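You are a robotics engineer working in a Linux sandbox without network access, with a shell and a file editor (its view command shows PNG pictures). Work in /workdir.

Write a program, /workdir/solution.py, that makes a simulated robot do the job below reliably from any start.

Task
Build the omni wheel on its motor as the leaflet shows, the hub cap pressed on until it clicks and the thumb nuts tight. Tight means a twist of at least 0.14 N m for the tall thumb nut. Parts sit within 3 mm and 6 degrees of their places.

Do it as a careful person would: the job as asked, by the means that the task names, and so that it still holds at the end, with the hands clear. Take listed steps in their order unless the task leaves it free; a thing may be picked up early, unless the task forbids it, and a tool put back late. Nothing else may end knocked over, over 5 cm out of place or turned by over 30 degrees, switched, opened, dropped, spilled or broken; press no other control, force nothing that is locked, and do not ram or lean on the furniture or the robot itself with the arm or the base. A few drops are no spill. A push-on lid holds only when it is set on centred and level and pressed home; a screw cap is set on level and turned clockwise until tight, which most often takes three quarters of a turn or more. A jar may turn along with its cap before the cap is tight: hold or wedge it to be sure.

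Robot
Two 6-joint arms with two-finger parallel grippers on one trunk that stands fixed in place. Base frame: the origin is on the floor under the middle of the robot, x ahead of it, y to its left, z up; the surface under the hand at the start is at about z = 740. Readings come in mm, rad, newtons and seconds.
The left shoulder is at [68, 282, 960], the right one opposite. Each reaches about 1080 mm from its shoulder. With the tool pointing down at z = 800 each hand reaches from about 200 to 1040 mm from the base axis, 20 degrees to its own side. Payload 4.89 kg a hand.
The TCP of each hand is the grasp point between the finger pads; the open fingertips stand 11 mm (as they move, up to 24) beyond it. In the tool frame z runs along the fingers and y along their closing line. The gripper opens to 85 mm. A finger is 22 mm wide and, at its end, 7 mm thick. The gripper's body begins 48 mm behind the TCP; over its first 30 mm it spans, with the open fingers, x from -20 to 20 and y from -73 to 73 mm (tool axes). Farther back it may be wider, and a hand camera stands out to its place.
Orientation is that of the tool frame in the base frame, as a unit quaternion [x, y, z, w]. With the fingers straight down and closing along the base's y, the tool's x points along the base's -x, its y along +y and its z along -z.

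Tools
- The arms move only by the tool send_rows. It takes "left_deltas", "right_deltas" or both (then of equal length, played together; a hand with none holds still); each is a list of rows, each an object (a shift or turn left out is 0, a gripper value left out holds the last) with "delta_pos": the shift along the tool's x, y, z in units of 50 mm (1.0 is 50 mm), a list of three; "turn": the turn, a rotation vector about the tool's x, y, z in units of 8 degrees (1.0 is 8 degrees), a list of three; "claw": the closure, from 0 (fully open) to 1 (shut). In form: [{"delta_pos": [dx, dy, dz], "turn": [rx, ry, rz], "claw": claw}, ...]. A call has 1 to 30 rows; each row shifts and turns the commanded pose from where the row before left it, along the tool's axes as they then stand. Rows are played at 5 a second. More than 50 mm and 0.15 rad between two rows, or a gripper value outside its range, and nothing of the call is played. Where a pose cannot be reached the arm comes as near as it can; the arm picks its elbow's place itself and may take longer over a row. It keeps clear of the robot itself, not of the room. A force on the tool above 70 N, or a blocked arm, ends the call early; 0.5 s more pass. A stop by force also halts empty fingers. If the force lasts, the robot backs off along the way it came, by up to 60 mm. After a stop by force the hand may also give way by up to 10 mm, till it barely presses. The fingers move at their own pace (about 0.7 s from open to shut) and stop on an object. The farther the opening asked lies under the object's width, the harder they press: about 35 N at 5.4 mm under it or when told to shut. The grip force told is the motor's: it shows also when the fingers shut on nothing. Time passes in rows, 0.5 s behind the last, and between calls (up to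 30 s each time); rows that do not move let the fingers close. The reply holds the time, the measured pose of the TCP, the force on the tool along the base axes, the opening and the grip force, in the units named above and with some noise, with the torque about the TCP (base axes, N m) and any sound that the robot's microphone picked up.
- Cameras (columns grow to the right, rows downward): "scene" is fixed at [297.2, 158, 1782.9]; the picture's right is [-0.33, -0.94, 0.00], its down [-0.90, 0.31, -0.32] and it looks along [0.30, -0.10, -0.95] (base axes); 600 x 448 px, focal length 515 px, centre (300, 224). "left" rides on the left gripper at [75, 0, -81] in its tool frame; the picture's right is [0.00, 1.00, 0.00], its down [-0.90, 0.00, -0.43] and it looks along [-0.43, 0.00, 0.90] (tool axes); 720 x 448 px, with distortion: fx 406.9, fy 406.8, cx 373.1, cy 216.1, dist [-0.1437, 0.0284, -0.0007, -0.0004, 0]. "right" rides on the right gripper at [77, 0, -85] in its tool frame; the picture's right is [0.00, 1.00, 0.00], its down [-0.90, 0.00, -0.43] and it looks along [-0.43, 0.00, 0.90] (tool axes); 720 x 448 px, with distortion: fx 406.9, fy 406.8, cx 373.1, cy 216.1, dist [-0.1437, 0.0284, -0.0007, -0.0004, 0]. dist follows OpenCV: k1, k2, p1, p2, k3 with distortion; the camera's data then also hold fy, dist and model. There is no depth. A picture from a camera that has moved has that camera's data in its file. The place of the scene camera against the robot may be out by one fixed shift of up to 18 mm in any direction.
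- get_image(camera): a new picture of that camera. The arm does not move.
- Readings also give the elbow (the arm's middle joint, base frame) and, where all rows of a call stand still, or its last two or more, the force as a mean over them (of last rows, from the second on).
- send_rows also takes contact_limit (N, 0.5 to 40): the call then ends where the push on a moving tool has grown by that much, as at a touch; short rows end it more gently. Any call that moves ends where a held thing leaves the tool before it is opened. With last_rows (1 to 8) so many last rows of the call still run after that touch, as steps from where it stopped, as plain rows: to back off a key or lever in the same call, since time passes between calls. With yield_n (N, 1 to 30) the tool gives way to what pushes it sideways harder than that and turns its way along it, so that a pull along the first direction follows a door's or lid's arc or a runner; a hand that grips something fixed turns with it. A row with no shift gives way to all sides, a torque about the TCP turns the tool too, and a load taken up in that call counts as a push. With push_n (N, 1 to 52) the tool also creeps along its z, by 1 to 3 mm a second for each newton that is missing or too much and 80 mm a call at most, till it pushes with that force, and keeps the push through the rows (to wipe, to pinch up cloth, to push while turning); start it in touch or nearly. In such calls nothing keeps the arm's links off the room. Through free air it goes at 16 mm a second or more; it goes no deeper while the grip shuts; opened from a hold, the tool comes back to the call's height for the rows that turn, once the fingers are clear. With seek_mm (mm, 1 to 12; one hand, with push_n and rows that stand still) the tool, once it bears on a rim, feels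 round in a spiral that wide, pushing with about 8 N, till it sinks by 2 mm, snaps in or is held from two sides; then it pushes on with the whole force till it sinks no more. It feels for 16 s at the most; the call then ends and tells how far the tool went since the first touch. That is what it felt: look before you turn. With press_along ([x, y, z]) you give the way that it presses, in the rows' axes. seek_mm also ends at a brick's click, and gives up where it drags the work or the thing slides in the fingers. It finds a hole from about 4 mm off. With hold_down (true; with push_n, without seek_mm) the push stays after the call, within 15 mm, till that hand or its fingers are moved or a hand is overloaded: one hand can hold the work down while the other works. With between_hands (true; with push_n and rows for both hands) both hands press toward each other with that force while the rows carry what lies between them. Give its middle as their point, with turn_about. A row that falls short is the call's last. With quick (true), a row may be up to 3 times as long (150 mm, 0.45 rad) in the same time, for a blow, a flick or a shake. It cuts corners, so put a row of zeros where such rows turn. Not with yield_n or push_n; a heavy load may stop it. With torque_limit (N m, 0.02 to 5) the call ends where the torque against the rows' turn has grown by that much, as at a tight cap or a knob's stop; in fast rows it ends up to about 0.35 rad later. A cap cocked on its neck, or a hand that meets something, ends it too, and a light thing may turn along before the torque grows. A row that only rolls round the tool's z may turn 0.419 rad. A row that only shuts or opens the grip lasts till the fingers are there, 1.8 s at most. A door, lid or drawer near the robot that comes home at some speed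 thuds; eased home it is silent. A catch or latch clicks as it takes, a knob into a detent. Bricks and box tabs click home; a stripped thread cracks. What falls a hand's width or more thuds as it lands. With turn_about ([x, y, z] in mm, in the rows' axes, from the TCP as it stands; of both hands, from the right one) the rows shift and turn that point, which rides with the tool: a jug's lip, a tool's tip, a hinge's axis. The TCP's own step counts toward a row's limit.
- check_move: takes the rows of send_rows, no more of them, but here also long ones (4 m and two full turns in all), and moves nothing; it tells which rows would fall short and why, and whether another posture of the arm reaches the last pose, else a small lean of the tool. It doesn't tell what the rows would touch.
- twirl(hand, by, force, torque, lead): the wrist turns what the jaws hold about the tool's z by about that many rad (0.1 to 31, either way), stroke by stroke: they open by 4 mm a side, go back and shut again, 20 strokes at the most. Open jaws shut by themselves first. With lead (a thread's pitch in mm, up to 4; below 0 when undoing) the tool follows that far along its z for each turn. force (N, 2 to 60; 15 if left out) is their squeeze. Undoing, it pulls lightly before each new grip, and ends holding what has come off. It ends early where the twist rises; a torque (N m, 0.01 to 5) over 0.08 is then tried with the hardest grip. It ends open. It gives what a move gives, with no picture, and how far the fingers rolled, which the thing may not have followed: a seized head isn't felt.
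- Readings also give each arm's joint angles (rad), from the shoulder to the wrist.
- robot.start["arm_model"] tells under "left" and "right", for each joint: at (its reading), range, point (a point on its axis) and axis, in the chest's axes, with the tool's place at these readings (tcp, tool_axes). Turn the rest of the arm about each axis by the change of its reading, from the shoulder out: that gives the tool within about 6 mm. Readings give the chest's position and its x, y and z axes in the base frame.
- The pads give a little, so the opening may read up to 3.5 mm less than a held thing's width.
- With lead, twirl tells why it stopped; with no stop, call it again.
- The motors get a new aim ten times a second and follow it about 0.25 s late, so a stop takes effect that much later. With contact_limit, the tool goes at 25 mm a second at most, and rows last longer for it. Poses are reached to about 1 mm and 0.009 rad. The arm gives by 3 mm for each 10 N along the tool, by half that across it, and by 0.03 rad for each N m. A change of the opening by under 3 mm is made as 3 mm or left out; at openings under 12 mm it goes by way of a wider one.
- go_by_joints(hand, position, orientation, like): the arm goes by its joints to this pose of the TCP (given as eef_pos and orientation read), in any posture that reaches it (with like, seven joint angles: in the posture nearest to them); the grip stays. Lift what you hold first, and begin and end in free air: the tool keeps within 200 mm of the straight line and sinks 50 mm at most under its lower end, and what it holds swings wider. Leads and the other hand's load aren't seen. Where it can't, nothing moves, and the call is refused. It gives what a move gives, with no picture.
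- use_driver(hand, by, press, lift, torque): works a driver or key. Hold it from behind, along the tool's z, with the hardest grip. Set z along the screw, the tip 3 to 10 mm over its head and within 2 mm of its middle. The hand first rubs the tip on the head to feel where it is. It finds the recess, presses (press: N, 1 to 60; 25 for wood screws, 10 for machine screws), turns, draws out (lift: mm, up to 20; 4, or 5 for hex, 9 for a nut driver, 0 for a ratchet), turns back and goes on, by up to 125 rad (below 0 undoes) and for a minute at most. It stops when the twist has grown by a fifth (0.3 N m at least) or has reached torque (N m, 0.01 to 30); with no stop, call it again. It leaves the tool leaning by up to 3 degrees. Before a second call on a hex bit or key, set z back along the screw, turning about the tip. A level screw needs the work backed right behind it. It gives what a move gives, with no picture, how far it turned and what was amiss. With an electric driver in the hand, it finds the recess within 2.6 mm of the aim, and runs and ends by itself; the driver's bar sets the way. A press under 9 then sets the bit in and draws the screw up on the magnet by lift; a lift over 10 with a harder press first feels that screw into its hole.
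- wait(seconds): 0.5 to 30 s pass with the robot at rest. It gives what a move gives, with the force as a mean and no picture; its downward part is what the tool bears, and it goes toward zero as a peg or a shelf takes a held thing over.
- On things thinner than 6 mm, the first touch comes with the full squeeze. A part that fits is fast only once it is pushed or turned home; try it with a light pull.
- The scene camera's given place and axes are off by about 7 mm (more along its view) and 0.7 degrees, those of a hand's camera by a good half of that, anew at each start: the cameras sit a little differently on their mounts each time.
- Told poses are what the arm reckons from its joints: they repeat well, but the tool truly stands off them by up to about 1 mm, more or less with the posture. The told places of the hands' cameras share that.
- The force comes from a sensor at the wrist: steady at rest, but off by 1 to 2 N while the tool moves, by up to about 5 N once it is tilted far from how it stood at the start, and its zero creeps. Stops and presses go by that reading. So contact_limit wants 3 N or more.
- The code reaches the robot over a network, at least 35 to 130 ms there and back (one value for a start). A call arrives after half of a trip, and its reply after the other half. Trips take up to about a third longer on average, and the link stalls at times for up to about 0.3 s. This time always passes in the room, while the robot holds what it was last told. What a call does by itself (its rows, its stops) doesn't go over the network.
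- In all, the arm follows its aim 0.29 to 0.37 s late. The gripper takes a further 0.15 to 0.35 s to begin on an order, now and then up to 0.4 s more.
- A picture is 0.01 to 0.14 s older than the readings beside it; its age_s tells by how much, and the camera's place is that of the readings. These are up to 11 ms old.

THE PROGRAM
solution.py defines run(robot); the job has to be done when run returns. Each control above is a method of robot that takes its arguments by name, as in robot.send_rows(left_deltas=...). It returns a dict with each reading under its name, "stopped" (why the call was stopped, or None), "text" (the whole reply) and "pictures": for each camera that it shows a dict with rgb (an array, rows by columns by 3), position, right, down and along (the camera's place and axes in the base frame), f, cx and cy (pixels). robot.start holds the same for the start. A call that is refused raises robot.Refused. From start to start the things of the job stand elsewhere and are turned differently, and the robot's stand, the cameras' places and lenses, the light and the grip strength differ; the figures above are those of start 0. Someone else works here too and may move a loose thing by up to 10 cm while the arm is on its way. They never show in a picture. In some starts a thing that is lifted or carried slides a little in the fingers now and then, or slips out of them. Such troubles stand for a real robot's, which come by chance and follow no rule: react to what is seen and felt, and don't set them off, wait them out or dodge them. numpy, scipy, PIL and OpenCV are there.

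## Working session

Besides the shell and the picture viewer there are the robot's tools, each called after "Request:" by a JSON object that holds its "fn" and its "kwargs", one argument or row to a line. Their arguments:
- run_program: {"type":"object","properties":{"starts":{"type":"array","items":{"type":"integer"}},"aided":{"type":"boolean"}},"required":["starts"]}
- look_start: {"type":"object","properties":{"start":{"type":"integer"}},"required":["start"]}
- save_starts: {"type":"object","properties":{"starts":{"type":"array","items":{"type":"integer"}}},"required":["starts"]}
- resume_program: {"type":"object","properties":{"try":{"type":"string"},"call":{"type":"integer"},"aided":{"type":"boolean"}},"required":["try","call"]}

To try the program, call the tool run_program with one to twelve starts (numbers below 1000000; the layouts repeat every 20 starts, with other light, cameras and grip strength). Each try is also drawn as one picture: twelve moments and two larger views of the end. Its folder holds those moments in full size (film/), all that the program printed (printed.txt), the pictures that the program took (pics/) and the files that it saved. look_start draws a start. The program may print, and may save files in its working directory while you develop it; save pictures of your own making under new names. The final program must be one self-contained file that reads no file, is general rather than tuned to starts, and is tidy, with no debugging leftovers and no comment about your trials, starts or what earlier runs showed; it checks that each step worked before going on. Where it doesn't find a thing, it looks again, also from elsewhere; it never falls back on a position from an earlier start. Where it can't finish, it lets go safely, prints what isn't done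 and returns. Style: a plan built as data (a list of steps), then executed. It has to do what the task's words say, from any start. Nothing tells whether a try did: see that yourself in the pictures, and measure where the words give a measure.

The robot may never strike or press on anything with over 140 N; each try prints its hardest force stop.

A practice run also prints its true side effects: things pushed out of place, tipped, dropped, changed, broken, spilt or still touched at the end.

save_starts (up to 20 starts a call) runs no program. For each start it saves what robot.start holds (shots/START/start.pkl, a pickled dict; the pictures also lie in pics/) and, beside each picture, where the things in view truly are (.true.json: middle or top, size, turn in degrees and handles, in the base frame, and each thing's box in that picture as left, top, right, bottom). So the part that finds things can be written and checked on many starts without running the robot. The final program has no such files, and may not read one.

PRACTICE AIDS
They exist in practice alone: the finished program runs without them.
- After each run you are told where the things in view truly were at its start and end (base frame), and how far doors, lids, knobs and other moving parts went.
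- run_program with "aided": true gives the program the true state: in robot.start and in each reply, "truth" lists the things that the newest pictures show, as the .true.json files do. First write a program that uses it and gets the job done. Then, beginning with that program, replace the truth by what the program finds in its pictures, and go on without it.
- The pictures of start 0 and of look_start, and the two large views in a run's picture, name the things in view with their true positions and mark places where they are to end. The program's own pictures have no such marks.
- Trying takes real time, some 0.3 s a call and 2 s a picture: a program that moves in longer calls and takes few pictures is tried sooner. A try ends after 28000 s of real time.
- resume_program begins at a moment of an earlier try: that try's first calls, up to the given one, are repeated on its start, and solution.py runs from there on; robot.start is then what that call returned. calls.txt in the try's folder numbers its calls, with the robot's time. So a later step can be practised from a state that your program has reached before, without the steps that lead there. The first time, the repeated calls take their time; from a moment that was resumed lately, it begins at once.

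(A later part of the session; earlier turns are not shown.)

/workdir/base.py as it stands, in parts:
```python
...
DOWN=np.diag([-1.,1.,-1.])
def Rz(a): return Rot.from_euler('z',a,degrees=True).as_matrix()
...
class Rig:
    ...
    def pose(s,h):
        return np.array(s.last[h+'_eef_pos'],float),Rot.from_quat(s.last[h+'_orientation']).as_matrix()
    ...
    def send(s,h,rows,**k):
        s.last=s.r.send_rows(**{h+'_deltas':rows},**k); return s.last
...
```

```bash
cd /workdir; d=$(ls -d runs/* | tail -1); echo $d; cut -c1-900 $d/printed.txt
```

```text
runs/003_start0
go t 1.9 p [-0.6 -0.6  0.6] rot [ 0.   -0.11  0.  ] F [-0.3, -0.4, 0.6] w 85.1 0.1 None
wait t 3.0 p [-1.  -0.2  0.6] rot [0. 0. 0.] F [-0.3, -0.8, 0.6] w 85.1 0.1 None
wait t 4.1 p [-1.  -0.2  0.6] rot [0. 0. 0.] F [-0.1, -0.5, 0.4] w 85.1 0.1 None
wait t 5.2 p [-1.  -0.3  0.6] rot [0. 0. 0.] F [-0.7, -0.5, 0.4] w 85.1 0.0 None
zero t 6.2 p [-1.  -0.2  0.6] rot [0. 0. 0.] F [-0.3, -0.8, 0.5] w 85.1 0.0 None
zero t 7.1 p [-1.  -0.2  0.6] rot [0. 0. 0.] F [-0.3, -0.8, 0.6] w 85.1 0.0 None
zero t 8.1 p [-1.  -0.2  0.6] rot [0. 0. 0.] F [-0.5, -0.8, 0.6] w 85.1 0.1 None
corr t 9.0 p [ 0.7  0.4 -0.8] rot [0. 0. 0.] F [0.0, -0.5, 0.6] w 85.1 0.1 None
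corr t 10.0 p [ 0.2 -0.6  0.5] rot [0. 0. 0.] F [0.0, -0.6, 0.1] w 85.1 0.0 None
corr t 10.9 p [-0.2  0.5 -0.5] rot [0. 0. 0.] F [0.2, 0.0, 0.3] w 85.1 0.1 None
x0.2 t 12.1 p [-0.1  0.5 -0.4] rot [0. 0. 0.] F [0.0, -0.5, 0.3] w 85.1 0.0 None
x0.2 t 13.2 p [-0.1  0.5 -0.4] rot [0. 0. 0.] F [0.1, -0.1, 0.4] w 85.1 0.0 None
x0.5 t 14.4 p [ 0.9  0.4 -0.5] rot [0. 0. 0.] F [0.3, -0.4, 0.4] w 85.1 0.0 None
x-0.2 t 15.5 p [ 0.9  0.4 -0.4] rot [0. 0. 0.] F [0.1, -0.1, 0.7] w 85.1 0.0 None
x-0.2 t 16.7 p [ 0.9  0.4 -0.4] rot [0. 0. 0.] F [0.2, -0.1, 0.8] w 85.1 0.1 None
x-0.5 t 17.8 p [-0.2  0.7 -0.5] rot [0. 0. 0.] F [0.3, -0.8, 0.4] w 85.1 0.0 None
x1 t 19.0 p [ 1.   0.4 -0.3] rot [0. 0. 0.] F [0.3, -0.3, 0.4] w 85.1 0.1 None
x-1 t 20.1 p [-0.1  0.7 -0.4] rot [0. 0. 0.] F [0.4, -0.4, 0.1] w 85.1 0.1 None
y0.2 t 21.3 p [-0.1  0.6 -0.4] rot [0. 0. 0.] F [0.5, -0.2, -0.2] w 85.1 0.0 None
y0.2 t 22.4 p [-0.1  0.6 -0.4] rot [0. 0. 0.] F [0.1, -0.1, -0.1] w 85.1 0.0 None
y0.5 t 23.6 p [-0.1  0.7 -0.4] rot [0. 0. 0.] F [0.2, -0.6, 0.1] w 85.1 0.1 None
y-0.2 t 24.7 p [-0.1  0.6 -0.4] rot [0. 0. 0.] F [0.3, -0.4, -0.1] w 85.1 0.0 None
y-0.2 t 25.9 p [-0.1  0.6 -0.4] rot [0. 0. 0.] F [0.2, -0.4, -0.2] w 85.1 0.1 None
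y-0.5 t 27.0 p [-0.1  0.6 -0.4] rot [0. 0. 0.] F [0.1, -0.1, -0.2] w 85.1 0.0 None
yaw t 29.6 p [-0.2  0.2 -0.2] rot [0.03 0.16 0.05] F [0.7, -0.5, -0.4] w 85.1 0.0 None
wait t 30.7 p [-0.2  0.2 -0.2] rot [0.03 0.16 0.05] F [0.6, -0.5, -0.8] w 85.1 0.1 None
wait t 31.8 p [-0.2  0.2 -0.2] rot [0.03 0.16 0.05] F [0.6, -0.6, -0.1] w 85.1 0.1 None
corr t 32.8 p [ 0.2 -1.  -0.1] rot [0.03 0.16 0.05] F [0.1, 0.0, 0.0] w 85.1 0.0 None
corr t 33.7 p [ 0.4  0.2 -0.1] rot [-0.15 -0.38  0.05] F [0.2, 0.1, -0.1] w 85.1 0.3 None
claw0.3 t 37.7 p [-0.1  0.3 -0.2] rot [ 0.    0.   -0.34] F [-0.3, -1.2, 0.5] w 59.1 0.0 None
wait t 38.8 p [-0.1  0.3 -0.2] rot [ 0.    0.   -0.34] F [-0.1, -1.3, 0.5] w 59.1 0.0 None
claw0.45 t 40.5 p [-0.1  0.3 -0.2] rot [ 0.    0.   -0.34] F [-0.2, -0.9, 0.2] w 47.1 0.1 None
wait t 41.6 p [-0.1  0.3 -0.2] rot [ 0.    0.   -0.34] F [-0.5, -1.1, 0.3] w 47.1 0.0 None
claw0.55 t 43.0 p [-0.1  0.3 -0.2] rot [ 0.    0.   -0.34] F [-0.1, -0.5, 0.1] w 38.4 0.1 None
wait t 44.1 p [-0.1  0.3 -0.2] rot [ 0.    0.   -0.34] F [-0.1, -0.3, 0.3] w 38.4 0.1 None
claw0.7 t 45.6 p [-0.1  0.3 -0.2] rot [ 0.    0.   -0.34] F [-0.2, -1.0, 0.1] w 25.3 0.1 None
wait t 46.7 p [-0.1  0.3 -0.2] rot [ 0.    0.   -0.34] F [-0.4, -1.0, 0.0] w 25.3 0.1 None
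claw0.8 t 48.1 p [-0.1  0.3 -0.2] rot [ 0.    0.   -0.34] F [0.0, -0.7, 0.0] w 17.2 0.1 None
wait t 49.2 p [-0.1  0.3 -0.2] rot [ 0.    0.   -0.34] F [-0.2, -0.9, 0.0] w 17.2 0.1 None
claw1.0 t 50.7 p [-0.1  0.3 -0.2] rot [ 0.    0.   -0.34] F [-0.1, -0.9, 0.3] w 0.0 25.8 None
wait t 51.8 p [-0.1  0.3 -0.2] rot [ 0.    0.   -0.34] F [-0.4, -1.0, 0.1] w 0.0 25.6 None
above t 54.0 p [ 400.  -219.5  770.3] rot [0.   0.11 0.34] F [0.2, -0.6, 0.3] w 0.0 25.5 None
touch t 58.3 p [ 400.  -219.6  763.7] rot [0.   0.   0.34] F [0.4, -0.5, 0.5] w 0.0 26.3 stopped in row 18 (right hand): the force on the tool changed by as much as was asked; the commanded pose now lies on the row's line, as far along as the tool got
time: 58.3
left_eef_pos: [687.1, 323.3, 1039.2]
left_orientation: [0.0, 1.0, 0.0, 0.0]
left_ft_force: [0.8, 0.0, 0.4]
left_ft_torque: [-0.01, 0.13, 0.01]
left_width: 85.1
left_grasp_force: 0.1
left_joint angles: [-0.059, 0.328, 0.0, 1.452, 1.78, 1.571, -0.059]
left_elbow: [197.0, 421.1, 1362.0]
right_eef_pos: [400.0, -219.6, 763.7]
right_orientation: [-0.003, 1.0, 0.0, 0.0]
right_ft_force: [0.4, -0.5, 0.5]
right_ft_torque: [0.1, 0.02, 0.01]
right_width: 0.0
right_grasp_force: 26.3
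right_joint angles: [0.185, 0.286, 0.0, 2.459, 2.747, 1.571, 0.182]
right_elbow: [177.2, -391.1, 1367.9]
right joints allow a turn about the tool's z of: [2.793, -3.142]
chest position: [-0.0, -0.1, 960.0]
chest axes: [[1.0, 0.0, 0.0], [0.0, 1.0, 0.0], [0.0, 0.0, 1.0]]
stopped in row 18 (right hand): the force on the tool changed by as much as was asked; the commanded pose now lies on the row's line, as far along as the tool got
wait t 59.4 p [ 399.9 -219.6  763.7] rot [0.   0.   0.34] F [-0.1, -0.4, 0.3] w 0.0 25.9 None
up t 60.7 p [ 399.9 -219.6  763.7] rot [0.   0.   0.34] F [-0.6, -0.7, 0.2] w 0.0 26.0 None
up t 62.1 p [ 400.1 -219.8  764.6] rot [0.   0.   0.34] F [-0.3, -1.2, 0.1] w 0.0 26.0 None
up t 63.4 p [ 400.  -219.8  764.6] rot [0.   0.   0.34] F [-0.1, -0.9, -0.3] w 0.0 25.5 None
up t 64.8 p [ 399.9 -219.8  765.7] rot [0.   0.   0.34] F [-0.2, -1.0, -0.3] w 0.0 26.0 None
above t 68.2 p [ 399.9 -220.5  770.5] rot [0.   0.11 0.34] F [0.2, -0.8, 0.3] w 38.0 0.0 None
touch t 72.3 p [ 400.  -220.7  762.6] rot [0.   0.11 0.23] F [-0.4, -0.1, 0.8] w 38.0 0.0 stopped in row 17 (right hand): the force on the tool changed by as much as was asked; the commanded pose now lies on the row's line, as far along as the tool got

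wait t 73.4 p [ 400.  -220.7  762.6] rot [0.   0.11 0.23] F [0.0, -0.7, 0.8] w 38.0 0.0 None
up t 74.8 p [ 400.  -220.7  762.6] rot [0.   0.11 0.23] F [-0.3, -0.9, 0.9] w 38.0 0.1 None
up t 76.1 p [ 399.9 -220.7  763.8] rot [0.   0.11 0.23] F [0.0, -0.5, 0.6] w 38.0 0.1 None
up t 77.4 p [ 399.9 -220.7  763.8] rot [0.   0.11 0.23] F [-0.1, -0.2, 0.9] w 38.0 0.1 None
up t 78.8 p [ 400.  -220.5  764.7] rot [0.   0.11 0.23] F [0.5, -0.4, 0.1] w 38.0 0.0 None
above t 82.2 p [ 399.8 -220.6  757.3] rot [-0.23 -0.34 -0.34] F [0.0, 0.0, 0.0] w 85.1 0.0 None
touch t 86.5 p [ 400.5 -220.   750.6] rot [-0.11 -0.34 -0.34] F [0.7, -0.8, 0.6] w 85.1 0.0 stopped in row 18 (right hand): the force on the tool changed by as much as was asked; the commanded pose now lies on the row's line, as far along as the tool got

wait t 87.6 p [ 400.5 -220.   750.7] rot [-0.11 -0.34 -0.23] F [0.5, -0.3, 0.6] w 85.1 0.2 None
up t 89.0 p [ 400.5 -220.   750.7] rot [-0.11 -0.34 -0.23] F [-0.3, -0.8, 0.4] w 85.1 0.5 None
up t 90.3 p [ 400.7 -220.   751.9] rot [-0.23 -0.34 -0.23] F [0.1, -0.5, 0.4] w 85.1 0.1 None
up t 91.7 p [ 400.7 -220.   751.9] rot [-0.23 -0.34 -0.23] F [0.3, -0.9, 0.2] w 85.1 0.0 None
up t 93.0 p [ 400.5 -220.1  752.8] rot [-0.23 -0.34 -0.23] F [0.2, -0.8, 0.2] w 85.1 0.0 None
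{'stopped': None, 'text': 'right hand would fall short: row 1 (row 1: joint 3 at its end (1 is at the shoulder); short by 137.0 mm and 0.0 rad; no clear posture reaches the last pose from here)', 'right hand would fall short': 'row 1 (row 1: joint 3 at its end (1 is at the shoulder); short by 137.0 mm and 0.0 rad; no clear posture reaches the last pose from here)', 'pictures': {}}
{'stopped': None, 'text': 'every row is in reach', 'every row is in reach': '', 'pictures': {}}
{'stopped': None, 'text': 'right hand would fall short: row 2 (row 2: joint 6 at its end (1 is at the shoulder); short by 1.0 mm and 0.122 rad; another posture of the arm reaches the last pose)', 'right hand would fall short': 'row 2 (row 2: joint 6 at its end (1 is at the shoulder); short by 1.0 mm and 0.122 rad; another posture of the arm reaches the last pose)', 'pictures': {}}
```

```bash
cd /workdir; cat >> base.py <<'EOF'
class Rig2(Rig):
    def __init__(s,robot):
        super().__init__(robot); s.cmd={h:s.pose(h) for h in ('left','right')}
    def go(s,h,p,R=None,step=45.,claw=None,tail=0,**k):
        p0,R0=s.cmd[h]
        if R is None: R=R0
        p=np.array(p,float)
        rows=s.rows(p0,R0,p,R,step,claw=claw)+[{}]*tail
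        s.cmd[h]=(p,R)
        for i in range(0,len(rows),30):
            s.send(h,rows[i:i+30],**k)
            if s.last['stopped']: print('STOP',s.last['stopped']); s.cmd[h]=s.pose(h); break
        return s.last
EOF
cat > ex3.py <<'EOF'
np.set_printoptions(precision=2,suppress=True)
def run(robot):
    g=Rig2(robot); h='right'; log=[]
    def rep(tag):
        p,R=g.pose(h); L=g.last; c,Rc=g.cmd[h]
        log.append((tag,c-T,p-T,np.degrees(Rot.from_matrix(Rc@DOWN.T).as_rotvec()),np.degrees(Rot.from_matrix(R@DOWN.T).as_rotvec()),L[h+'_joint angles'],L[h+'_elbow']))
    T=np.array([600,40,930.])
    g.go(h,T,DOWN,tail=2); rep('go')
    for ax in range(3):
        for d in list(np.arange(0.2,4.01,0.2))+list(np.arange(3.8,-0.01,-0.2)):
            g.go(h,T+np.eye(3)[ax]*d,DOWN); rep('ramp%d'%ax)
    for d in list(np.arange(0.1,1.51,0.1))+list(np.arange(1.4,-0.01,-0.1)):
        g.go(h,T,Rz(d)@DOWN); rep('yaw')
    rng=np.random.default_rng(0)
    for k in range(25):
        g.go(h,T+rng.normal(size=3)*8,Rz(rng.normal()*3)@DOWN); g.go(h,T,DOWN,tail=1); rep('ret')
    for k in range(8):
        g.go(h,T+[0,0,10],DOWN); g.go(h,T,DOWN,tail=1); rep('retz')
    for k in range(8):
        g.go(h,T+[0,0,10],DOWN); g.go(h,T,DOWN,step=1,tail=1); rep('retslow')
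    pickle.dump(log,open('log.pkl','wb'))
EOF
cat base.py ex3.py > solution.py
```

```text
(no output)
```

Request:
{"fn": "run_program", "kwargs": {
  "starts": [0]
}}

```text
start 0: the program ran to its end; ended at 246 s after 233 calls; force stops 0; side effects: none; picture: runs/004_start0/film.png
truly, at the start (base frame, mm): wheel disc middle [720.0, 260.0, 753.0], turned -74.0 degrees; wheel disc middle [771.0, 60.0, 758.0], turned -170.0 degrees; wheel disc middle [793.0, -162.0, 750.0], turned 180.0 degrees; wheel roller middle [420.0, 277.0, 758.0], turned 124.0 degrees; wheel roller middle [452.0, 229.0, 758.0], turned 124.0 degrees; wheel roller middle [484.0, 182.0, 758.0], turned 124.0 degrees; wheel roller middle [490.0, 324.0, 758.0], turned 124.0 degrees; wheel roller middle [522.0, 277.0, 758.0], turned 124.0 degrees; wheel roller middle [554.0, 229.0, 758.0], turned 124.0 degrees; wheel roller middle [566.0, -119.0, 758.0], turned 87.0 degrees; wheel roller middle [564.0, -176.0, 758.0], turned 87.0 degrees; wheel roller middle [561.0, -233.0, 758.0], turned 87.0 degrees; wheel roller middle [650.0, -122.0, 758.0], turned 87.0 degrees; wheel roller middle [647.0, -179.0, 758.0], turned 87.0 degrees; wheel roller middle [645.0, -236.0, 758.0], turned 87.0 degrees; hub cap middle [776.0, -325.0, 747.0], turned 1.0 degrees
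truly, at the end (base frame, mm): wheel disc middle [720.0, 260.0, 753.0], turned -74.0 degrees; wheel disc middle [771.0, 60.0, 758.0], turned -170.0 degrees; wheel disc middle [793.0, -162.0, 750.0], turned 180.0 degrees; wheel roller middle [420.0, 277.0, 758.0], turned 124.0 degrees; wheel roller middle [452.0, 229.0, 758.0], turned 124.0 degrees; wheel roller middle [484.0, 182.0, 758.0], turned 124.0 degrees; wheel roller middle [490.0, 324.0, 758.0], turned 124.0 degrees; wheel roller middle [522.0, 277.0, 758.0], turned 124.0 degrees; wheel roller middle [554.0, 229.0, 758.0], turned 124.0 degrees; wheel roller middle [566.0, -119.0, 758.0], turned 87.0 degrees; wheel roller middle [564.0, -176.0, 758.0], turned 87.0 degrees; wheel roller middle [561.0, -233.0, 758.0], turned 87.0 degrees; wheel roller middle [650.0, -122.0, 758.0], turned 87.0 degrees; wheel roller middle [647.0, -179.0, 758.0], turned 87.0 degrees; wheel roller middle [645.0, -236.0, 758.0], turned 87.0 degrees; hub cap middle [776.0, -325.0, 747.0], turned 1.0 degrees
```

```bash
cd /workdir; d=$(ls -d runs/* | tail -1); python3 -c "
import pickle,numpy as np
np.set_printoptions(precision=2,suppress=True,linewidth=200)
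prev=None
for t,c,p,rc,r,j,e in pickle.load(open('$d/log.pkl','rb')):
    if prev is None or t.startswith('ret') or np.abs(p-prev[0]).max()>0.15 or np.abs(r-prev[1]).max()>0.05:
        print(t,'cmd',c,round(rc[2],2),'got',p,r,np.delete(j,2))
    prev=(p,r)
"
```

```text
go cmd [0. 0. 0.] 0.0 got [-0.1  0.  -0.3] [0. 0. 0.] [0.52 0.58 1.37 1.95 1.57 0.52]
ramp0 cmd [0.2 0.  0. ] 0.0 got [ 0.1 -0.4 -0.1] [0. 0. 0.] [0.52 0.58 1.37 1.95 1.57 0.52]
ramp0 cmd [1.2 0.  0. ] 0.0 got [ 1.1 -0.1  0.2] [0. 0. 0.] [0.52 0.58 1.37 1.95 1.57 0.52]
ramp0 cmd [2. 0. 0.] 0.0 got [ 1.9 -0.2  0.2] [0. 0. 0.] [0.51 0.58 1.36 1.94 1.57 0.51]
ramp0 cmd [3. 0. 0.] 0.0 got [ 2.9 -0.7  0.2] [0. 0. 0.] [0.51 0.58 1.36 1.94 1.57 0.51]
ramp0 cmd [4. 0. 0.] 0.0 got [4.1 0.2 0.3] [0. 0. 0.] [0.51 0.58 1.36 1.94 1.57 0.51]
ramp0 cmd [3.6 0.  0. ] 0.0 got [ 2.9 -0.5  0.1] [0. 0. 0.] [0.51 0.58 1.36 1.94 1.57 0.51]
ramp0 cmd [3.4 0.  0. ] 0.0 got [ 3.  -0.5 -0.1] [0. 0. 0.] [0.51 0.58 1.36 1.94 1.57 0.51]
ramp0 cmd [2.8 0.  0. ] 0.0 got [ 2.1 -0.2 -0.3] [0. 0. 0.] [0.51 0.58 1.36 1.94 1.57 0.51]
ramp0 cmd [1.6 0.  0. ] 0.0 got [1.1 0.1 0.3] [0. 0. 0.] [0.52 0.58 1.36 1.94 1.57 0.52]
ramp0 cmd [0.6 0.  0. ] 0.0 got [-0.1 -0.5  0.2] [0. 0. 0.] [0.52 0.58 1.37 1.95 1.57 0.52]
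ramp1 cmd [0.  0.6 0. ] 0.0 got [0.3 0.5 0. ] [0. 0. 0.] [0.52 0.58 1.37 1.95 1.57 0.52]
ramp1 cmd [0.  1.2 0. ] 0.0 got [-0.8  0.8  0. ] [0. 0. 0.] [0.52 0.58 1.37 1.95 1.57 0.52]
ramp1 cmd [0.  1.6 0. ] 0.0 got [-0.3  1.7  0.3] [0. 0. 0.] [0.52 0.58 1.37 1.94 1.57 0.52]
ramp1 cmd [0.  2.8 0. ] 0.0 got [-0.2  2.9  0.2] [0. 0. 0.] [0.52 0.58 1.36 1.94 1.57 0.52]
ramp1 cmd [0.  3.8 0. ] 0.0 got [ 0.2  3.8 -0.1] [0. 0. 0.] [0.52 0.58 1.36 1.94 1.57 0.52]
ramp1 cmd [0.  3.4 0. ] 0.0 got [-0.1  2.7  0.1] [0. 0. 0.] [0.52 0.58 1.36 1.94 1.57 0.52]
ramp1 cmd [0.  3.2 0. ] 0.0 got [-0.1  2.9  0.1] [0. 0. 0.] [0.52 0.58 1.36 1.94 1.57 0.52]
ramp1 cmd [0.  2.6 0. ] 0.0 got [-0.5  2.   0. ] [0. 0. 0.] [0.52 0.58 1.37 1.95 1.57 0.52]
ramp1 cmd [0.  1.4 0. ] 0.0 got [-0.8  1.2  0. ] [0. 0. 0.] [0.52 0.58 1.37 1.95 1.57 0.52]
ramp1 cmd [0.  0.6 0. ] 0.0 got [0.2 0.7 0.1] [0. 0. 0.] [0.52 0.58 1.37 1.95 1.57 0.52]
ramp1 cmd [0.  0.4 0. ] 0.0 got [-0.2 -0.3  0. ] [0. 0. 0.] [0.52 0.58 1.37 1.95 1.57 0.52]
ramp1 cmd [0.  0.2 0. ] 0.0 got [-0.2 -0.1 -0.1] [0. 0. 0.] [0.52 0.58 1.37 1.95 1.57 0.52]
ramp2 cmd [0.  0.  0.6] 0.0 got [-0.3  0.3  1.2] [0. 0. 0.] [0.52 0.58 1.37 1.94 1.57 0.52]
ramp2 cmd [0.  0.  1.6] 0.0 got [-0.2  0.1  2. ] [0. 0. 0.] [0.52 0.58 1.37 1.94 1.57 0.52]
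ramp2 cmd [0.  0.  2.6] 0.0 got [-0.3  0.   3.1] [0. 0. 0.] [0.52 0.57 1.37 1.94 1.57 0.52]
ramp2 cmd [0.  0.  3.6] 0.0 got [-0.3  0.3  3.9] [0. 0. 0.] [0.52 0.57 1.36 1.94 1.57 0.52]
ramp2 cmd [0.  0.  3.2] 0.0 got [-0.3  0.   3.2] [0. 0. 0.] [0.52 0.57 1.37 1.94 1.57 0.52]
ramp2 cmd [0.  0.  2.2] 0.0 got [-0.2  0.   2. ] [0. 0. 0.] [0.52 0.58 1.37 1.94 1.57 0.52]
ramp2 cmd [0.  0.  1.2] 0.0 got [-0.2  0.2  1.1] [0. 0. 0.] [0.52 0.58 1.37 1.94 1.57 0.52]
ramp2 cmd [0.  0.  0.2] 0.0 got [-0.4 -0.1  0.1] [0. 0. 0.] [0.52 0.58 1.37 1.95 1.57 0.52]
yaw cmd [0. 0. 0.] 0.4 got [-0.5 -0.1  0.1] [0.   0.   0.57] [0.52 0.58 1.37 1.95 1.57 0.51]
yaw cmd [0. 0. 0.] 0.9 got [-0.5 -0.1  0.1] [0.   0.   1.03] [0.52 0.58 1.37 1.95 1.57 0.5 ]
yaw cmd [0. 0. 0.] 1.4 got [-0.5 -0.1  0.1] [0.   0.   1.49] [0.52 0.58 1.37 1.95 1.57 0.49]
yaw cmd [0. 0. 0.] 1.1 got [-0.5 -0.1  0.1] [0.   0.   1.03] [0.52 0.58 1.37 1.95 1.57 0.5 ]
yaw cmd [0. 0. 0.] 0.6 got [-0.5 -0.1  0.1] [0.   0.   0.46] [0.52 0.58 1.37 1.95 1.57 0.51]
yaw cmd [0. 0. 0.] 0.1 got [-0.5 -0.1  0.1] [0. 0. 0.] [0.52 0.58 1.37 1.95 1.57 0.52]
ret cmd [0. 0. 0.] 0.0 got [-0.3  0.   0. ] [0. 0. 0.] [0.52 0.58 1.37 1.95 1.57 0.52]
ret cmd [0. 0. 0.] 0.0 got [-0.5 -0.4  0.2] [ 0.    0.   -0.11] [0.52 0.58 1.37 1.95 1.57 0.52]
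ret cmd [0. 0. 0.] 0.0 got [-1.1 -0.3  0. ] [0. 0. 0.] [0.52 0.58 1.37 1.95 1.57 0.52]
ret cmd [0. 0. 0.] 0.0 got [-0.8 -0.3  0. ] [0.   0.   0.11] [0.52 0.58 1.37 1.95 1.57 0.52]
ret cmd [0. 0. 0.] 0.0 got [-0.4 -0.1  0.4] [0.   0.   0.11] [0.52 0.58 1.37 1.95 1.57 0.51]
ret cmd [0. 0. 0.] 0.0 got [-0.6 -0.3 -0.1] [0.   0.   0.11] [0.52 0.58 1.37 1.95 1.57 0.52]
ret cmd [0. 0. 0.] 0.0 got [-0.4 -0.1 -0.2] [ 0.    0.   -0.11] [0.52 0.58 1.37 1.95 1.57 0.52]
ret cmd [0. 0. 0.] 0.0 got [-0.4 -0.1 -0.3] [ 0.    0.   -0.11] [0.52 0.58 1.37 1.95 1.57 0.52]
ret cmd [0. 0. 0.] 0.0 got [-0.5 -0.2  0.4] [ 0.    0.   -0.11] [0.52 0.58 1.37 1.95 1.57 0.52]
ret cmd [0. 0. 0.] 0.0 got [-1.1  0.1 -0.2] [ 0.    0.   -0.11] [0.52 0.58 1.37 1.95 1.57 0.52]
ret cmd [0. 0. 0.] 0.0 got [-0.6  0.2 -0.1] [ 0.    0.   -0.11] [0.52 0.58 1.37 1.95 1.57 0.52]
ret cmd [0. 0. 0.] 0.0 got [-0.6 -0.1  0.4] [0.   0.   0.23] [0.52 0.58 1.37 1.94 1.57 0.51]
ret cmd [0. 0. 0.] 0.0 got [-0.3  0.1  0.2] [0.   0.11 0.11] [0.52 0.58 1.37 1.95 1.57 0.52]
ret cmd [0. 0. 0.] 0.0 got [-0.3  0.2 -0.2] [0.   0.11 0.  ] [0.52 0.58 1.37 1.95 1.57 0.52]
ret cmd [0. 0. 0.] 0.0 got [-0.4  0.5 -0.1] [0.   0.11 0.  ] [0.52 0.58 1.37 1.95 1.57 0.52]
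ret cmd [0. 0. 0.] 0.0 got [-0.5  0.  -0.1] [-0.11  0.11 -0.11] [0.52 0.58 1.37 1.94 1.57 0.52]
ret cmd [0. 0. 0.] 0.0 got [-0.6  0.1 -0.3] [0. 0. 0.] [0.52 0.58 1.37 1.95 1.57 0.52]
ret cmd [0. 0. 0.] 0.0 got [-0.2 -0.3 -0.3] [0.   0.11 0.11] [0.52 0.58 1.37 1.95 1.57 0.52]
ret cmd [0. 0. 0.] 0.0 got [-0.4 -0.1 -0.1] [0.   0.   0.11] [0.52 0.58 1.37 1.95 1.57 0.51]
ret cmd [0. 0. 0.] 0.0 got [-0.1  0.4  0.4] [0.   0.11 0.  ] [0.52 0.58 1.37 1.94 1.57 0.52]
ret cmd [0. 0. 0.] 0.0 got [-0.8 -0.1  0.1] [0.   0.11 0.23] [0.52 0.58 1.37 1.95 1.57 0.51]
ret cmd [0. 0. 0.] 0.0 got [-0.2 -0.1  0.1] [0.   0.11 0.  ] [0.52 0.58 1.37 1.95 1.57 0.52]
ret cmd [0. 0. 0.] 0.0 got [-0.2  0.3 -0.1] [0.   0.11 0.  ] [0.52 0.58 1.37 1.95 1.57 0.52]
ret cmd [0. 0. 0.] 0.0 got [-0.8 -0.6 -0.1] [ 0.    0.11 -0.11] [0.52 0.58 1.37 1.95 1.57 0.52]
ret cmd [0. 0. 0.] 0.0 got [-0.3 -0.6  0.2] [0.   0.11 0.  ] [0.52 0.58 1.37 1.95 1.57 0.52]
retz cmd [0. 0. 0.] 0.0 got [-0.5 -0.4  0.1] [0.   0.11 0.  ] [0.52 0.58 1.37 1.95 1.57 0.52]
retz cmd [0. 0. 0.] 0.0 got [-0.6 -0.5 -0.1] [0.   0.11 0.  ] [0.52 0.58 1.37 1.95 1.57 0.52]
retz cmd [0. 0. 0.] 0.0 got [-0.5 -0.4  0.3] [0.   0.11 0.  ] [0.52 0.58 1.37 1.94 1.57 0.52]
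retz cmd [0. 0. 0.] 0.0 got [-0.3 -0.4 -0.2] [0.   0.11 0.  ] [0.52 0.58 1.37 1.95 1.57 0.52]
retz cmd [0. 0. 0.] 0.0 got [-0.5 -0.4 -0.1] [0.   0.11 0.  ] [0.52 0.58 1.37 1.95 1.57 0.52]
retz cmd [0. 0. 0.] 0.0 got [-0.4 -0.4  0.2] [0.   0.11 0.  ] [0.52 0.58 1.37 1.95 1.57 0.52]
retz cmd [0. 0. 0.] 0.0 got [-0.5 -0.4 -0.1] [0.   0.11 0.  ] [0.52 0.58 1.37 1.95 1.57 0.52]
retz cmd [0. 0. 0.] 0.0 got [-0.6 -0.4 -0.2] [0.   0.11 0.  ] [0.52 0.58 1.37 1.95 1.57 0.52]
retslow cmd [0. 0. 0.] 0.0 got [-0.5 -0.6  0.4] [0.   0.11 0.  ] [0.52 0.58 1.37 1.95 1.57 0.52]
retslow cmd [0. 0. 0.] 0.0 got [-0.4 -0.5  0.6] [0.   0.11 0.  ] [0.52 0.58 1.37 1.95 1.57 0.52]
retslow cmd [0. 0. 0.] 0.0 got [-0.3 -0.4  0.4] [0.   0.11 0.  ] [0.52 0.58 1.37 1.95 1.57 0.52]
retslow cmd [0. 0. 0.] 0.0 got [-0.5 -0.3  0.3] [0.   0.11 0.  ] [0.52 0.58 1.37 1.95 1.57 0.52]
retslow cmd [0. 0. 0.] 0.0 got [-0.6 -0.7  0.2] [0.   0.11 0.  ] [0.52 0.58 1.37 1.95 1.57 0.52]
retslow cmd [0. 0. 0.] 0.0 got [-0.5 -0.5  0.5] [0.   0.11 0.  ] [0.52 0.58 1.37 1.95 1.57 0.52]
retslow cmd [0. 0. 0.] 0.0 got [-0.5 -0.4 -0.3] [0.   0.11 0.  ] [0.52 0.58 1.37 1.95 1.57 0.52]
retslow cmd [0. 0. 0.] 0.0 got [-0.4 -0.1  0.4] [0.   0.11 0.  ] [0.52 0.58 1.37 1.95 1.57 0.52]
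```

```bash
cd /workdir; mkdir -p src; cat > src/10_geometry.py <<'EOF'
import re

import cv2
import numpy as np
from scipy import ndimage, optimize
from scipy.spatial.transform import Rotation

# ---------------------------------------------------------------- frames

X, Y, Z = np.eye(3)


def shift(x=0.0, y=0.0, z=0.0):
    frame = np.eye(4)
    frame[:3, 3] = x, y, z
    return frame


def turn(axis, degrees):
    frame = np.eye(4)
    frame[:3, :3] = Rotation.from_rotvec(np.radians(degrees) * axis).as_matrix()
    return frame


def inverse(frame):
    return np.linalg.inv(frame)


def carry(frame, points):
    return np.asarray(points, float) @ frame[:3, :3].T + frame[:3, 3]


def nudge(frame, step):
    """The frame moved by step[:3] and turned about its own origin by step[3:], in base axes."""
    moved = frame.copy()
    moved[:3, :3] = Rotation.from_rotvec(step[3:]).as_matrix() @ frame[:3, :3]
    moved[:3, 3] += step[:3]
    return moved


def gap(frame, goal):
    """The step that nudges the frame onto the goal."""
    spin = Rotation.from_matrix(goal[:3, :3] @ frame[:3, :3].T).as_rotvec()
    return np.r_[goal[:3, 3] - frame[:3, 3], spin]


def heading(vector):
    return np.degrees(np.arctan2(vector[1], vector[0]))


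def wrap(degrees, period=360.0):
    return (degrees + period / 2) % period - period / 2


def lean(frame):
    """Degrees between the frame's z and straight up."""
    return np.degrees(np.arccos(np.clip(frame[2, 2], -1, 1)))


def upright(x, y, z, yaw=0.0):
    return shift(x, y, z) @ turn(Z, yaw)


def lying(x, y, z, yaw):
    """A frame whose z is level and points along yaw, and whose x points down."""
    return upright(x, y, z, yaw) @ turn(Y, 90)


def polar(radius, degrees, z=0.0):
    angle = np.radians(degrees)
    return np.stack(np.broadcast_arrays(radius * np.cos(angle), radius * np.sin(angle), z), -1)


def unit(vectors):
    return vectors / np.maximum(np.linalg.norm(vectors, axis=-1, keepdims=True), 1e-9)


def apart(a, b):
    """Level distance between two frames or points."""
    a, b = (np.asarray(v)[:2, 3] if np.ndim(v) == 2 else np.asarray(v)[:2] for v in (a, b))
    return float(np.hypot(*(a - b)))


EOF
cat > src/20_shapes.py <<'EOF'
# ---------------------------------------------------------------- shapes of the parts (mm)

class Lathe:
    """A body of revolution about z: a profile of (z, radius), with visible rims at some corners."""

    def __init__(self, profile, rims, at=(0, 0, 0), sides=True, spacing=2.0):
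        self.z, self.r = np.array(profile, float).T
        self.rims, self.at, self.sides, self.spacing = rims, np.array(at, float), sides, spacing

    def edges(self, eye):
        found = [ring(self.r[i], self.at + self.z[i] * Z, self.spacing) for i in self.rims]
        eye = eye - self.at
        for z0, z1, r0, r1 in zip(self.z, self.z[1:], self.r, self.r[1:]):
            if not self.sides or z1 - z0 < 1.5 * self.spacing:
                continue
            slope = (r1 - r0) / (z1 - z0)
            z = np.arange(z0 + self.spacing / 2, z1 - self.spacing / 4, self.spacing)
            cosine = (r0 + slope * (eye[2] - z0)) / max(np.hypot(*eye[:2]), 1e-6)
            if abs(cosine) < 0.98:
                for side in (-1, 1):
                    angle = heading(eye) + side * np.degrees(np.arccos(cosine))
                    points = self.at + polar(r0 + slope * (z - z0), angle, z)
                    found.append((points, np.tile(unit(polar(slope, angle, 1.0)), (len(z), 1))))
        return found

    def holds(self, points):
        x, y, z = np.moveaxis(points - self.at, -1, 0)
        within = (z > self.z[0] + 0.1) & (z < self.z[-1] - 0.1)
        return within & (np.hypot(x, y) < np.interp(z, self.z, self.r) - 0.2)


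class Lines:
    """Edges that are the same from everywhere and hide nothing."""

    def __init__(self, *pieces):
        self.pieces = list(pieces)

    def edges(self, eye):
        return self.pieces

    def holds(self, points):
        return np.zeros(points.shape[:-1], bool)


class Shape:
    def __init__(self, *members, screens=()):
        self.members, self.screens = members, screens

    def edges(self, eye):
        """Points and directions of the edges that can be seen from the eye, in the shape's frame."""
        pieces = [piece for member in self.members for piece in member.edges(eye)]
        points, tangents = (np.concatenate(column) for column in zip(*pieces))
        sight = points[:, None] + unit(eye - points)[:, None] * np.arange(0.7, 90, 1.5)[:, None]
        hidden = np.zeros(len(points), bool)
        for body in self.members + tuple(self.screens):
            hidden |= body.holds(sight).any(axis=1)
        return points[~hidden], tangents[~hidden]


def ring(radius, centre, spacing=2.0, start=0.0, end=360.0):
    count = max(3, int(np.radians(end - start) * radius / spacing))
    angles = start + (np.arange(count) + 0.5) * (end - start) / count
    return np.asarray(centre, float) + polar(radius, angles), polar(1.0, angles + 90)


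def line(a, b, frame=np.eye(4), spacing=2.0):
    a, b = carry(frame, [a, b])
    count = max(1, int(np.linalg.norm(b - a) / spacing) - 1)
    share = (np.arange(count) + 1.0) / (count + 1)
    return a + share[:, None] * (b - a), np.tile(unit(b - a), (count, 1))


EOF
cat > src/30_vision.py <<'EOF'
# ---------------------------------------------------------------- pictures and fitting

class Picture:
    """A picture with its camera's frame; a hand's picture also knows where its fingers are."""

    def __init__(self, data, tool=None, width=None, mount=np.eye(4)):
        self.rgb = np.asarray(data["rgb"], np.float32)
        self.soft = cv2.GaussianBlur(self.rgb, (0, 0), 0.7)
        self.focal = np.array([data["f"], data.get("fy", data["f"])], float)
        self.centre = np.array([data["cx"], data["cy"]], float)
        self.dist = np.array(data.get("dist", np.zeros(5)), float)
        self.told = camera_frame(data)
        self.frame = self.told @ mount
        self.tool, self.width = tool, width

    @property
    def eye(self):
        return self.frame[:3, 3]

    def project(self, points):
        local = (np.asarray(points, float) - self.eye) @ self.frame[:3, :3]
        depth = np.maximum(local[..., 2], 1.0)
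        x, y = (np.clip(local[..., i] / depth, -1.6, 1.6) for i in (0, 1))
        k1, k2, p1, p2, k3 = self.dist
        r2 = x * x + y * y
        scale = 1 + r2 * (k1 + r2 * (k2 + r2 * k3))
        u = x * scale + 2 * p1 * x * y + p2 * (r2 + 2 * x * x)
        v = y * scale + 2 * p2 * x * y + p1 * (r2 + 2 * y * y)
        return np.stack([u, v], -1) * self.focal + self.centre

    def sample(self, pixels, image=None):
        pixels = np.asarray(pixels, np.float32)
        image = self.soft if image is None else image
        return cv2.remap(image, pixels[..., 0], pixels[..., 1], cv2.INTER_CUBIC,
                         borderMode=cv2.BORDER_REPLICATE)

    def shows(self, points, margin=4):
        """Which points lie in the picture and are not behind a finger."""
        pixels = self.project(points)
        inside = ((pixels > margin) & (pixels < np.array(self.rgb.shape[1::-1]) - 1 - margin)).all(-1)
        if self.tool is None:
            return inside
        into_tool = inverse(self.tool)
        eye = carry(into_tool, self.eye)
        way = carry(into_tool, points) - eye
        way = np.where(np.abs(way) < 1e-6, 1e-6, way)
        for low, high in finger_boxes(self.width):
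            a, b = (low - eye) / way, (high - eye) / way
            enter, leave = np.minimum(a, b).max(-1), np.maximum(a, b).min(-1)
            inside &= ~((enter < leave) & (enter < 1) & (leave > 0))
        return inside


def camera_frame(data):
    frame = np.eye(4)
    axes = np.array([data["right"], data["down"], data["along"]], float).T
    frame[:3, :3] = Rotation.from_matrix(axes).as_matrix()
    frame[:3, 3] = data["position"]
    return frame


def fingertip(width):
    """How far the fingertips stand beyond the TCP at this opening."""
    return np.sqrt(57.5 ** 2 - (width / 2 - 5.5) ** 2) - 33.0


def finger_boxes(width):
    tip, half = fingertip(width), width / 2
    boxes = [((-12.5, half - 1.2, tip - 40), (12.5, half + 9, tip + 1.2)),
             ((-15.0, half + 5, tip - 45), (15.0, half + 22, tip - 10)),
             ((-21.0, min(half, 12), -90), (21.0, 76, tip - 40))]
    mirrored = [((a[0], -b[1], a[2]), (b[0], -a[1], b[2])) for a, b in boxes]
    return [(np.array(a), np.array(b)) for a, b in boxes + mirrored]


def measure_edges(picture, shape, frame, reach):
    """Looks across each visible edge of the shape for the nearest strong step in the picture.

    Gives the edge points, the change of their offset per mm of shift, the offsets of the steps
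    (pixels) and the strength of each step.
    """
    points, tangents = shape.edges(carry(inverse(frame), picture.eye))
    points, tangents = carry(frame, points), tangents @ frame[:3, :3].T
    seen = picture.shows(points)
    points, tangents = points[seen], tangents[seen]
    if not len(points):
        return points, points, np.zeros(0), np.zeros(0)
    pixels = picture.project(points)
    slopes = np.stack([picture.project(points + 0.1 * axis) - pixels for axis in (X, Y, Z)], -1) / 0.1
    along = unit(np.einsum("nij,nj->ni", slopes, tangents))
    across = along[:, ::-1] * [-1, 1]
    offsets = np.arange(-reach - 1, reach + 1.01, 0.5)
    track = pixels[:, None] + offsets[:, None] * across[:, None]
    profile = sum(picture.sample(track + side * along[:, None]) for side in (-1.2, 0, 1.2)) / 3
    step = np.linalg.norm(profile[:, 2:] - profile[:, :-2], axis=-1) / np.sqrt(3)
    offsets = offsets[1:-1]
    peak = (step[:, 1:-1] >= step[:, :-2]) & (step[:, 1:-1] > step[:, 2:])
    merit = np.sqrt(step[:, 1:-1]) * peak * np.exp(-0.5 * (offsets[1:-1] / reach) ** 2)
    best, rows = merit.argmax(axis=1) + 1, np.arange(len(points))
    before, top, after = (step[rows, best + i] for i in (-1, 0, 1))
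    fine = 0.25 * (after - before) / np.maximum(2 * top - before - after, 1e-6)
    strength = np.where(peak.any(axis=1), top, 0.0)
    return points, np.einsum("ni,nij->nj", across, slopes), offsets[best] + np.clip(fine, -0.5, 0.5), strength


def edge_weights(offset, strength, reach):
    return np.clip((strength - 1.5) / 5, 0, 1) / (1 + (offset / max(0.45, reach / 4)) ** 2) ** 2


def agreement(pictures, shape, frame):
    """The share of the shape's visible edges that the pictures bear out, and their number."""
    marks = [measure_edges(picture, shape, frame, 2.5)[2:] for picture in pictures]
    offset, strength = (np.concatenate(column) for column in zip(*marks))
    if not len(offset):
        return 0.0, 0
    return float(np.mean((np.abs(offset) < 1.0) & (strength > 2.5))), len(offset)


def fit(pictures, shape, frame, slack, reaches=(8, 6, 4, 3, 2, 2, 2)):
    """The shape's frame that best explains the pictures' edges.

    slack tells how far it may stray from the given frame: x, y, z in mm and about them in degrees.
    """
    start = frame
    stiffness = np.diag(1 / (np.asarray(slack, float) * np.repeat([1, np.radians(1)], 3)) ** 2)
    for reach in reaches:
        rows, offsets, strengths = [], [], []
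        for picture in pictures:
            points, slope, offset, strength = measure_edges(picture, shape, frame, reach)
            rows.append(np.c_[slope, np.cross(points - frame[:3, 3], slope)])
            offsets.append(offset)
            strengths.append(strength)
        rows, offset, strength = (np.concatenate(column) for column in (rows, offsets, strengths))
        step = np.zeros(6)
        for loose in (2, 1, 1):
            weighted = rows.T * edge_weights(offset - rows @ step, strength, reach * loose)
            step = np.linalg.solve(weighted @ rows + stiffness, weighted @ offset + stiffness @ gap(frame, start))
        frame = nudge(frame, step)
    return frame


EOF
cat > src/25_parts.py <<'EOF'
TABLE = 740.0
RIM, POCKET_FLOOR, POCKET_HALF = 73.5, 47.0, 19.5
ROLLER_RING, NOTCH_HALF, NOTCH_END = 60.5, 3.25, 26.5
STUD_RING, HOLE_RADIUS, BORE_RADIUS, BOSS_RADIUS = 35.0, 3.3, 6.3, 18.0
FLANGE_TOP, STUD_TOP, SHAFT_TOP = 47.0, 110.0, 120.0
STUD_ANGLES = (0, 120, 240)


def disc_shape(face, boss, first_pocket, notched, screens=()):
    """A disc's top outline, holes and boss; its x axis points at a stud hole."""
    pieces = [ring(HOLE_RADIUS, polar(STUD_RING, angle, face), 1.0) for angle in STUD_ANGLES]
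    pieces.append(ring(BORE_RADIUS, boss * Z, 1.2))
    mouth = np.degrees(np.arcsin(POCKET_HALF / RIM))
    for angle in first_pocket + 60 * np.arange(6):
        pocket = upright(0, 0, face, angle)
        pieces.append(ring(RIM, face * Z, 2.5, angle + mouth + 1, angle + 59 - mouth))
        pieces.append(line((POCKET_FLOOR, -POCKET_HALF, 0), (POCKET_FLOOR, POCKET_HALF, 0), pocket, 2.5))
        near, far = ROLLER_RING - NOTCH_HALF, ROLLER_RING + NOTCH_HALF
        wall = [(POCKET_FLOOR, POCKET_HALF), (np.sqrt(RIM ** 2 - POCKET_HALF ** 2), POCKET_HALF)]
        if notched:
            wall[1:1] = [(near, POCKET_HALF), (near, NOTCH_END), (far, NOTCH_END), (far, POCKET_HALF)]
        for side in (-1, 1):
            pieces += [line((a[0], side * a[1], 0), (b[0], side * b[1], 0), pocket) for a, b in zip(wall, wall[1:])]
    hub = Lathe([(face, BOSS_RADIUS), (boss, BOSS_RADIUS)], [], sides=False)
    return Shape(Lines(*pieces), hub, screens=screens)


SHAFT = Lathe([(FLANGE_TOP, 6), (SHAFT_TOP - 1.5, 6), (SHAFT_TOP, 4.5)], [])
STUDS = [Lathe([(FLANGE_TOP, 2.8), (STUD_TOP, 2.8)], [], polar(STUD_RING, angle)) for angle in STUD_ANGLES]
MOTOR_PLATE = Lines(*[line((60, -58, 12), (60, 58, 12), turn(Z, angle), 3) for angle in (0, 90, 180, 270)])
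MOTOR_BOLTS = Lines(*[ring(3.6, polar(50 * np.sqrt(2), angle, 14), 1.5) for angle in (45, 135, 225, 315)])
MOTOR_BODY = Lathe([(12, 44), (40, 44), (40.01, 42), (FLANGE_TOP, 42)], [3], sides=False)
MOTOR = Shape(MOTOR_PLATE, MOTOR_BOLTS, MOTOR_BODY, SHAFT, *STUDS)

ROLLER = Shape(Lathe([(z, 13 - z * z / 147) for z in np.linspace(-19, 19, 9)], [0, 8], spacing=1.2),
               Lathe([(-26, 2.75), (26, 2.75)], [0, 1], spacing=1.2))
CAP = Shape(Lathe([(0, 12), (11.5, 12), (13.5, 10)], [0, 2], spacing=1.2))
NUT = Shape(Lathe([(-16, 10), (-13, 10), (-12.99, 6.5), (3.99, 6.5), (4, 11), (16, 11)], [0, 1, 4, 5], spacing=1.2))


EOF
cat > dev.py <<'EOF'
import glob,pickle,json,sys,time
for _f in sorted(glob.glob('/workdir/src/*.py')): exec(compile(open(_f).read(),_f,'exec'))
from PIL import Image, ImageDraw
np.set_printoptions(precision=2,suppress=True,linewidth=200)
def sheet(imgs,path,cols=2,scale=1,labels=None):
    ims=[Image.fromarray(np.ascontiguousarray(np.clip(a,0,255).astype(np.uint8))) for a in imgs]
    if scale!=1: ims=[i.resize((int(i.width*scale),int(i.height*scale)),Image.LANCZOS) for i in ims]
    w=max(i.width for i in ims);h=max(i.height for i in ims)
    out=Image.new('RGB',(w*cols,h*((len(ims)+cols-1)//cols)))
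    for k,i in enumerate(ims):
        if labels: ImageDraw.Draw(i).text((3,3),str(labels[k]),fill=(255,0,255))
        out.paste(i,((k%cols)*w,(k//cols)*h))
    out.save(path)
def overlay(pic,items,size=600,pad=15,box=None):
    uv=[];col=[]
    for shape,frame in items:
        P,_,off,st=measure_edges(pic,shape,frame,2.5)
        uv.append(pic.project(P)); col.append((np.abs(off)<1)&(st>2.5))
    uv=np.concatenate(uv); col=np.concatenate(col)
    if box is None:
        if len(uv)==0: return np.zeros((size,size,3),np.uint8)
        lo,hi=uv.min(0)-pad,uv.max(0)+pad; c=(lo+hi)/2; s=size/max(hi-lo)
    else: c=np.array(box[:2],float); s=size/box[2]
    M=np.array([[-s,0,size/2+s*c[0]],[0,-s,size/2+s*c[1]]])
    im=np.clip(cv2.warpAffine(pic.rgb,M,(size,size),flags=cv2.INTER_CUBIC),0,255).astype(np.uint8)
    for q,ok in zip(uv@M[:,:2].T+M[:,2],col):
        cv2.circle(im,(int(q[0]*16),int(q[1]*16)),18,(0,255,255) if ok else (255,0,255),-1,cv2.LINE_AA,4)
    return im
def show(T): return np.r_[T[:3,3],Rotation.from_matrix(T[:3,:3]).as_euler('xyz',degrees=True)]
def oldpic(s,w=85,mount=np.eye(4)):
    if 'tcp' not in s: return Picture(s)
    T=np.eye(4);T[:3,:3]=s['R'];T[:3,3]=s['tcp']; return Picture(s,T,s.get('width',w),mount)
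EOF
cat > t1.py <<'EOF'
from dev import *
S=[oldpic(s) for s in pickle.load(open('runs/002_start0/shots.pkl','rb'))]
ims=[]
for idx,shape,T in [((13,14),MOTOR,upright(603.7,38.3,738,0)),((9,10),disc_shape(27,36,0,True),upright(770,58.5,738,-80)),((8,),disc_shape(17,26,30,True),upright(720,258.5,738.5,16)),((11,),disc_shape(12,21,0,False),upright(792.5,-163,738.5,-90))]:
    for i in idx:
        t=time.time(); F=fit([S[i]],shape,T,(20,20,20,5,5,10)); print(i,show(F),agreement([S[i]],shape,F),time.time()-t)
        ims.append(overlay(S[i],[(shape,F)],520))
sheet(ims,'tmp/a.png',3)
EOF
python3 t1.py
```

```text
13 [602.01  37.81 744.24  -0.57   1.38  -0.17] (0.7615780445969125, 583) 0.05342245101928711
14 [600.29  37.73 739.07  -0.63   1.57  -0.81] (0.7020833333333333, 480) 0.046315908432006836
9 [769.24  58.41 740.32  -0.55  -1.03 -80.16] (0.7532133676092545, 389) 0.020231246948242188
10 [768.8   58.48 739.22  -0.43  -0.15 -80.21] (0.7512562814070352, 398) 0.02037215232849121
8 [718.34 258.8  738.91  -0.16   0.32  15.7 ] (0.7412060301507538, 398) 0.020128250122070312
11 [ 791.3  -163.13  737.19   -0.04   -0.42  -90.92] (0.7299465240641712, 374) 0.01905035972595215
```

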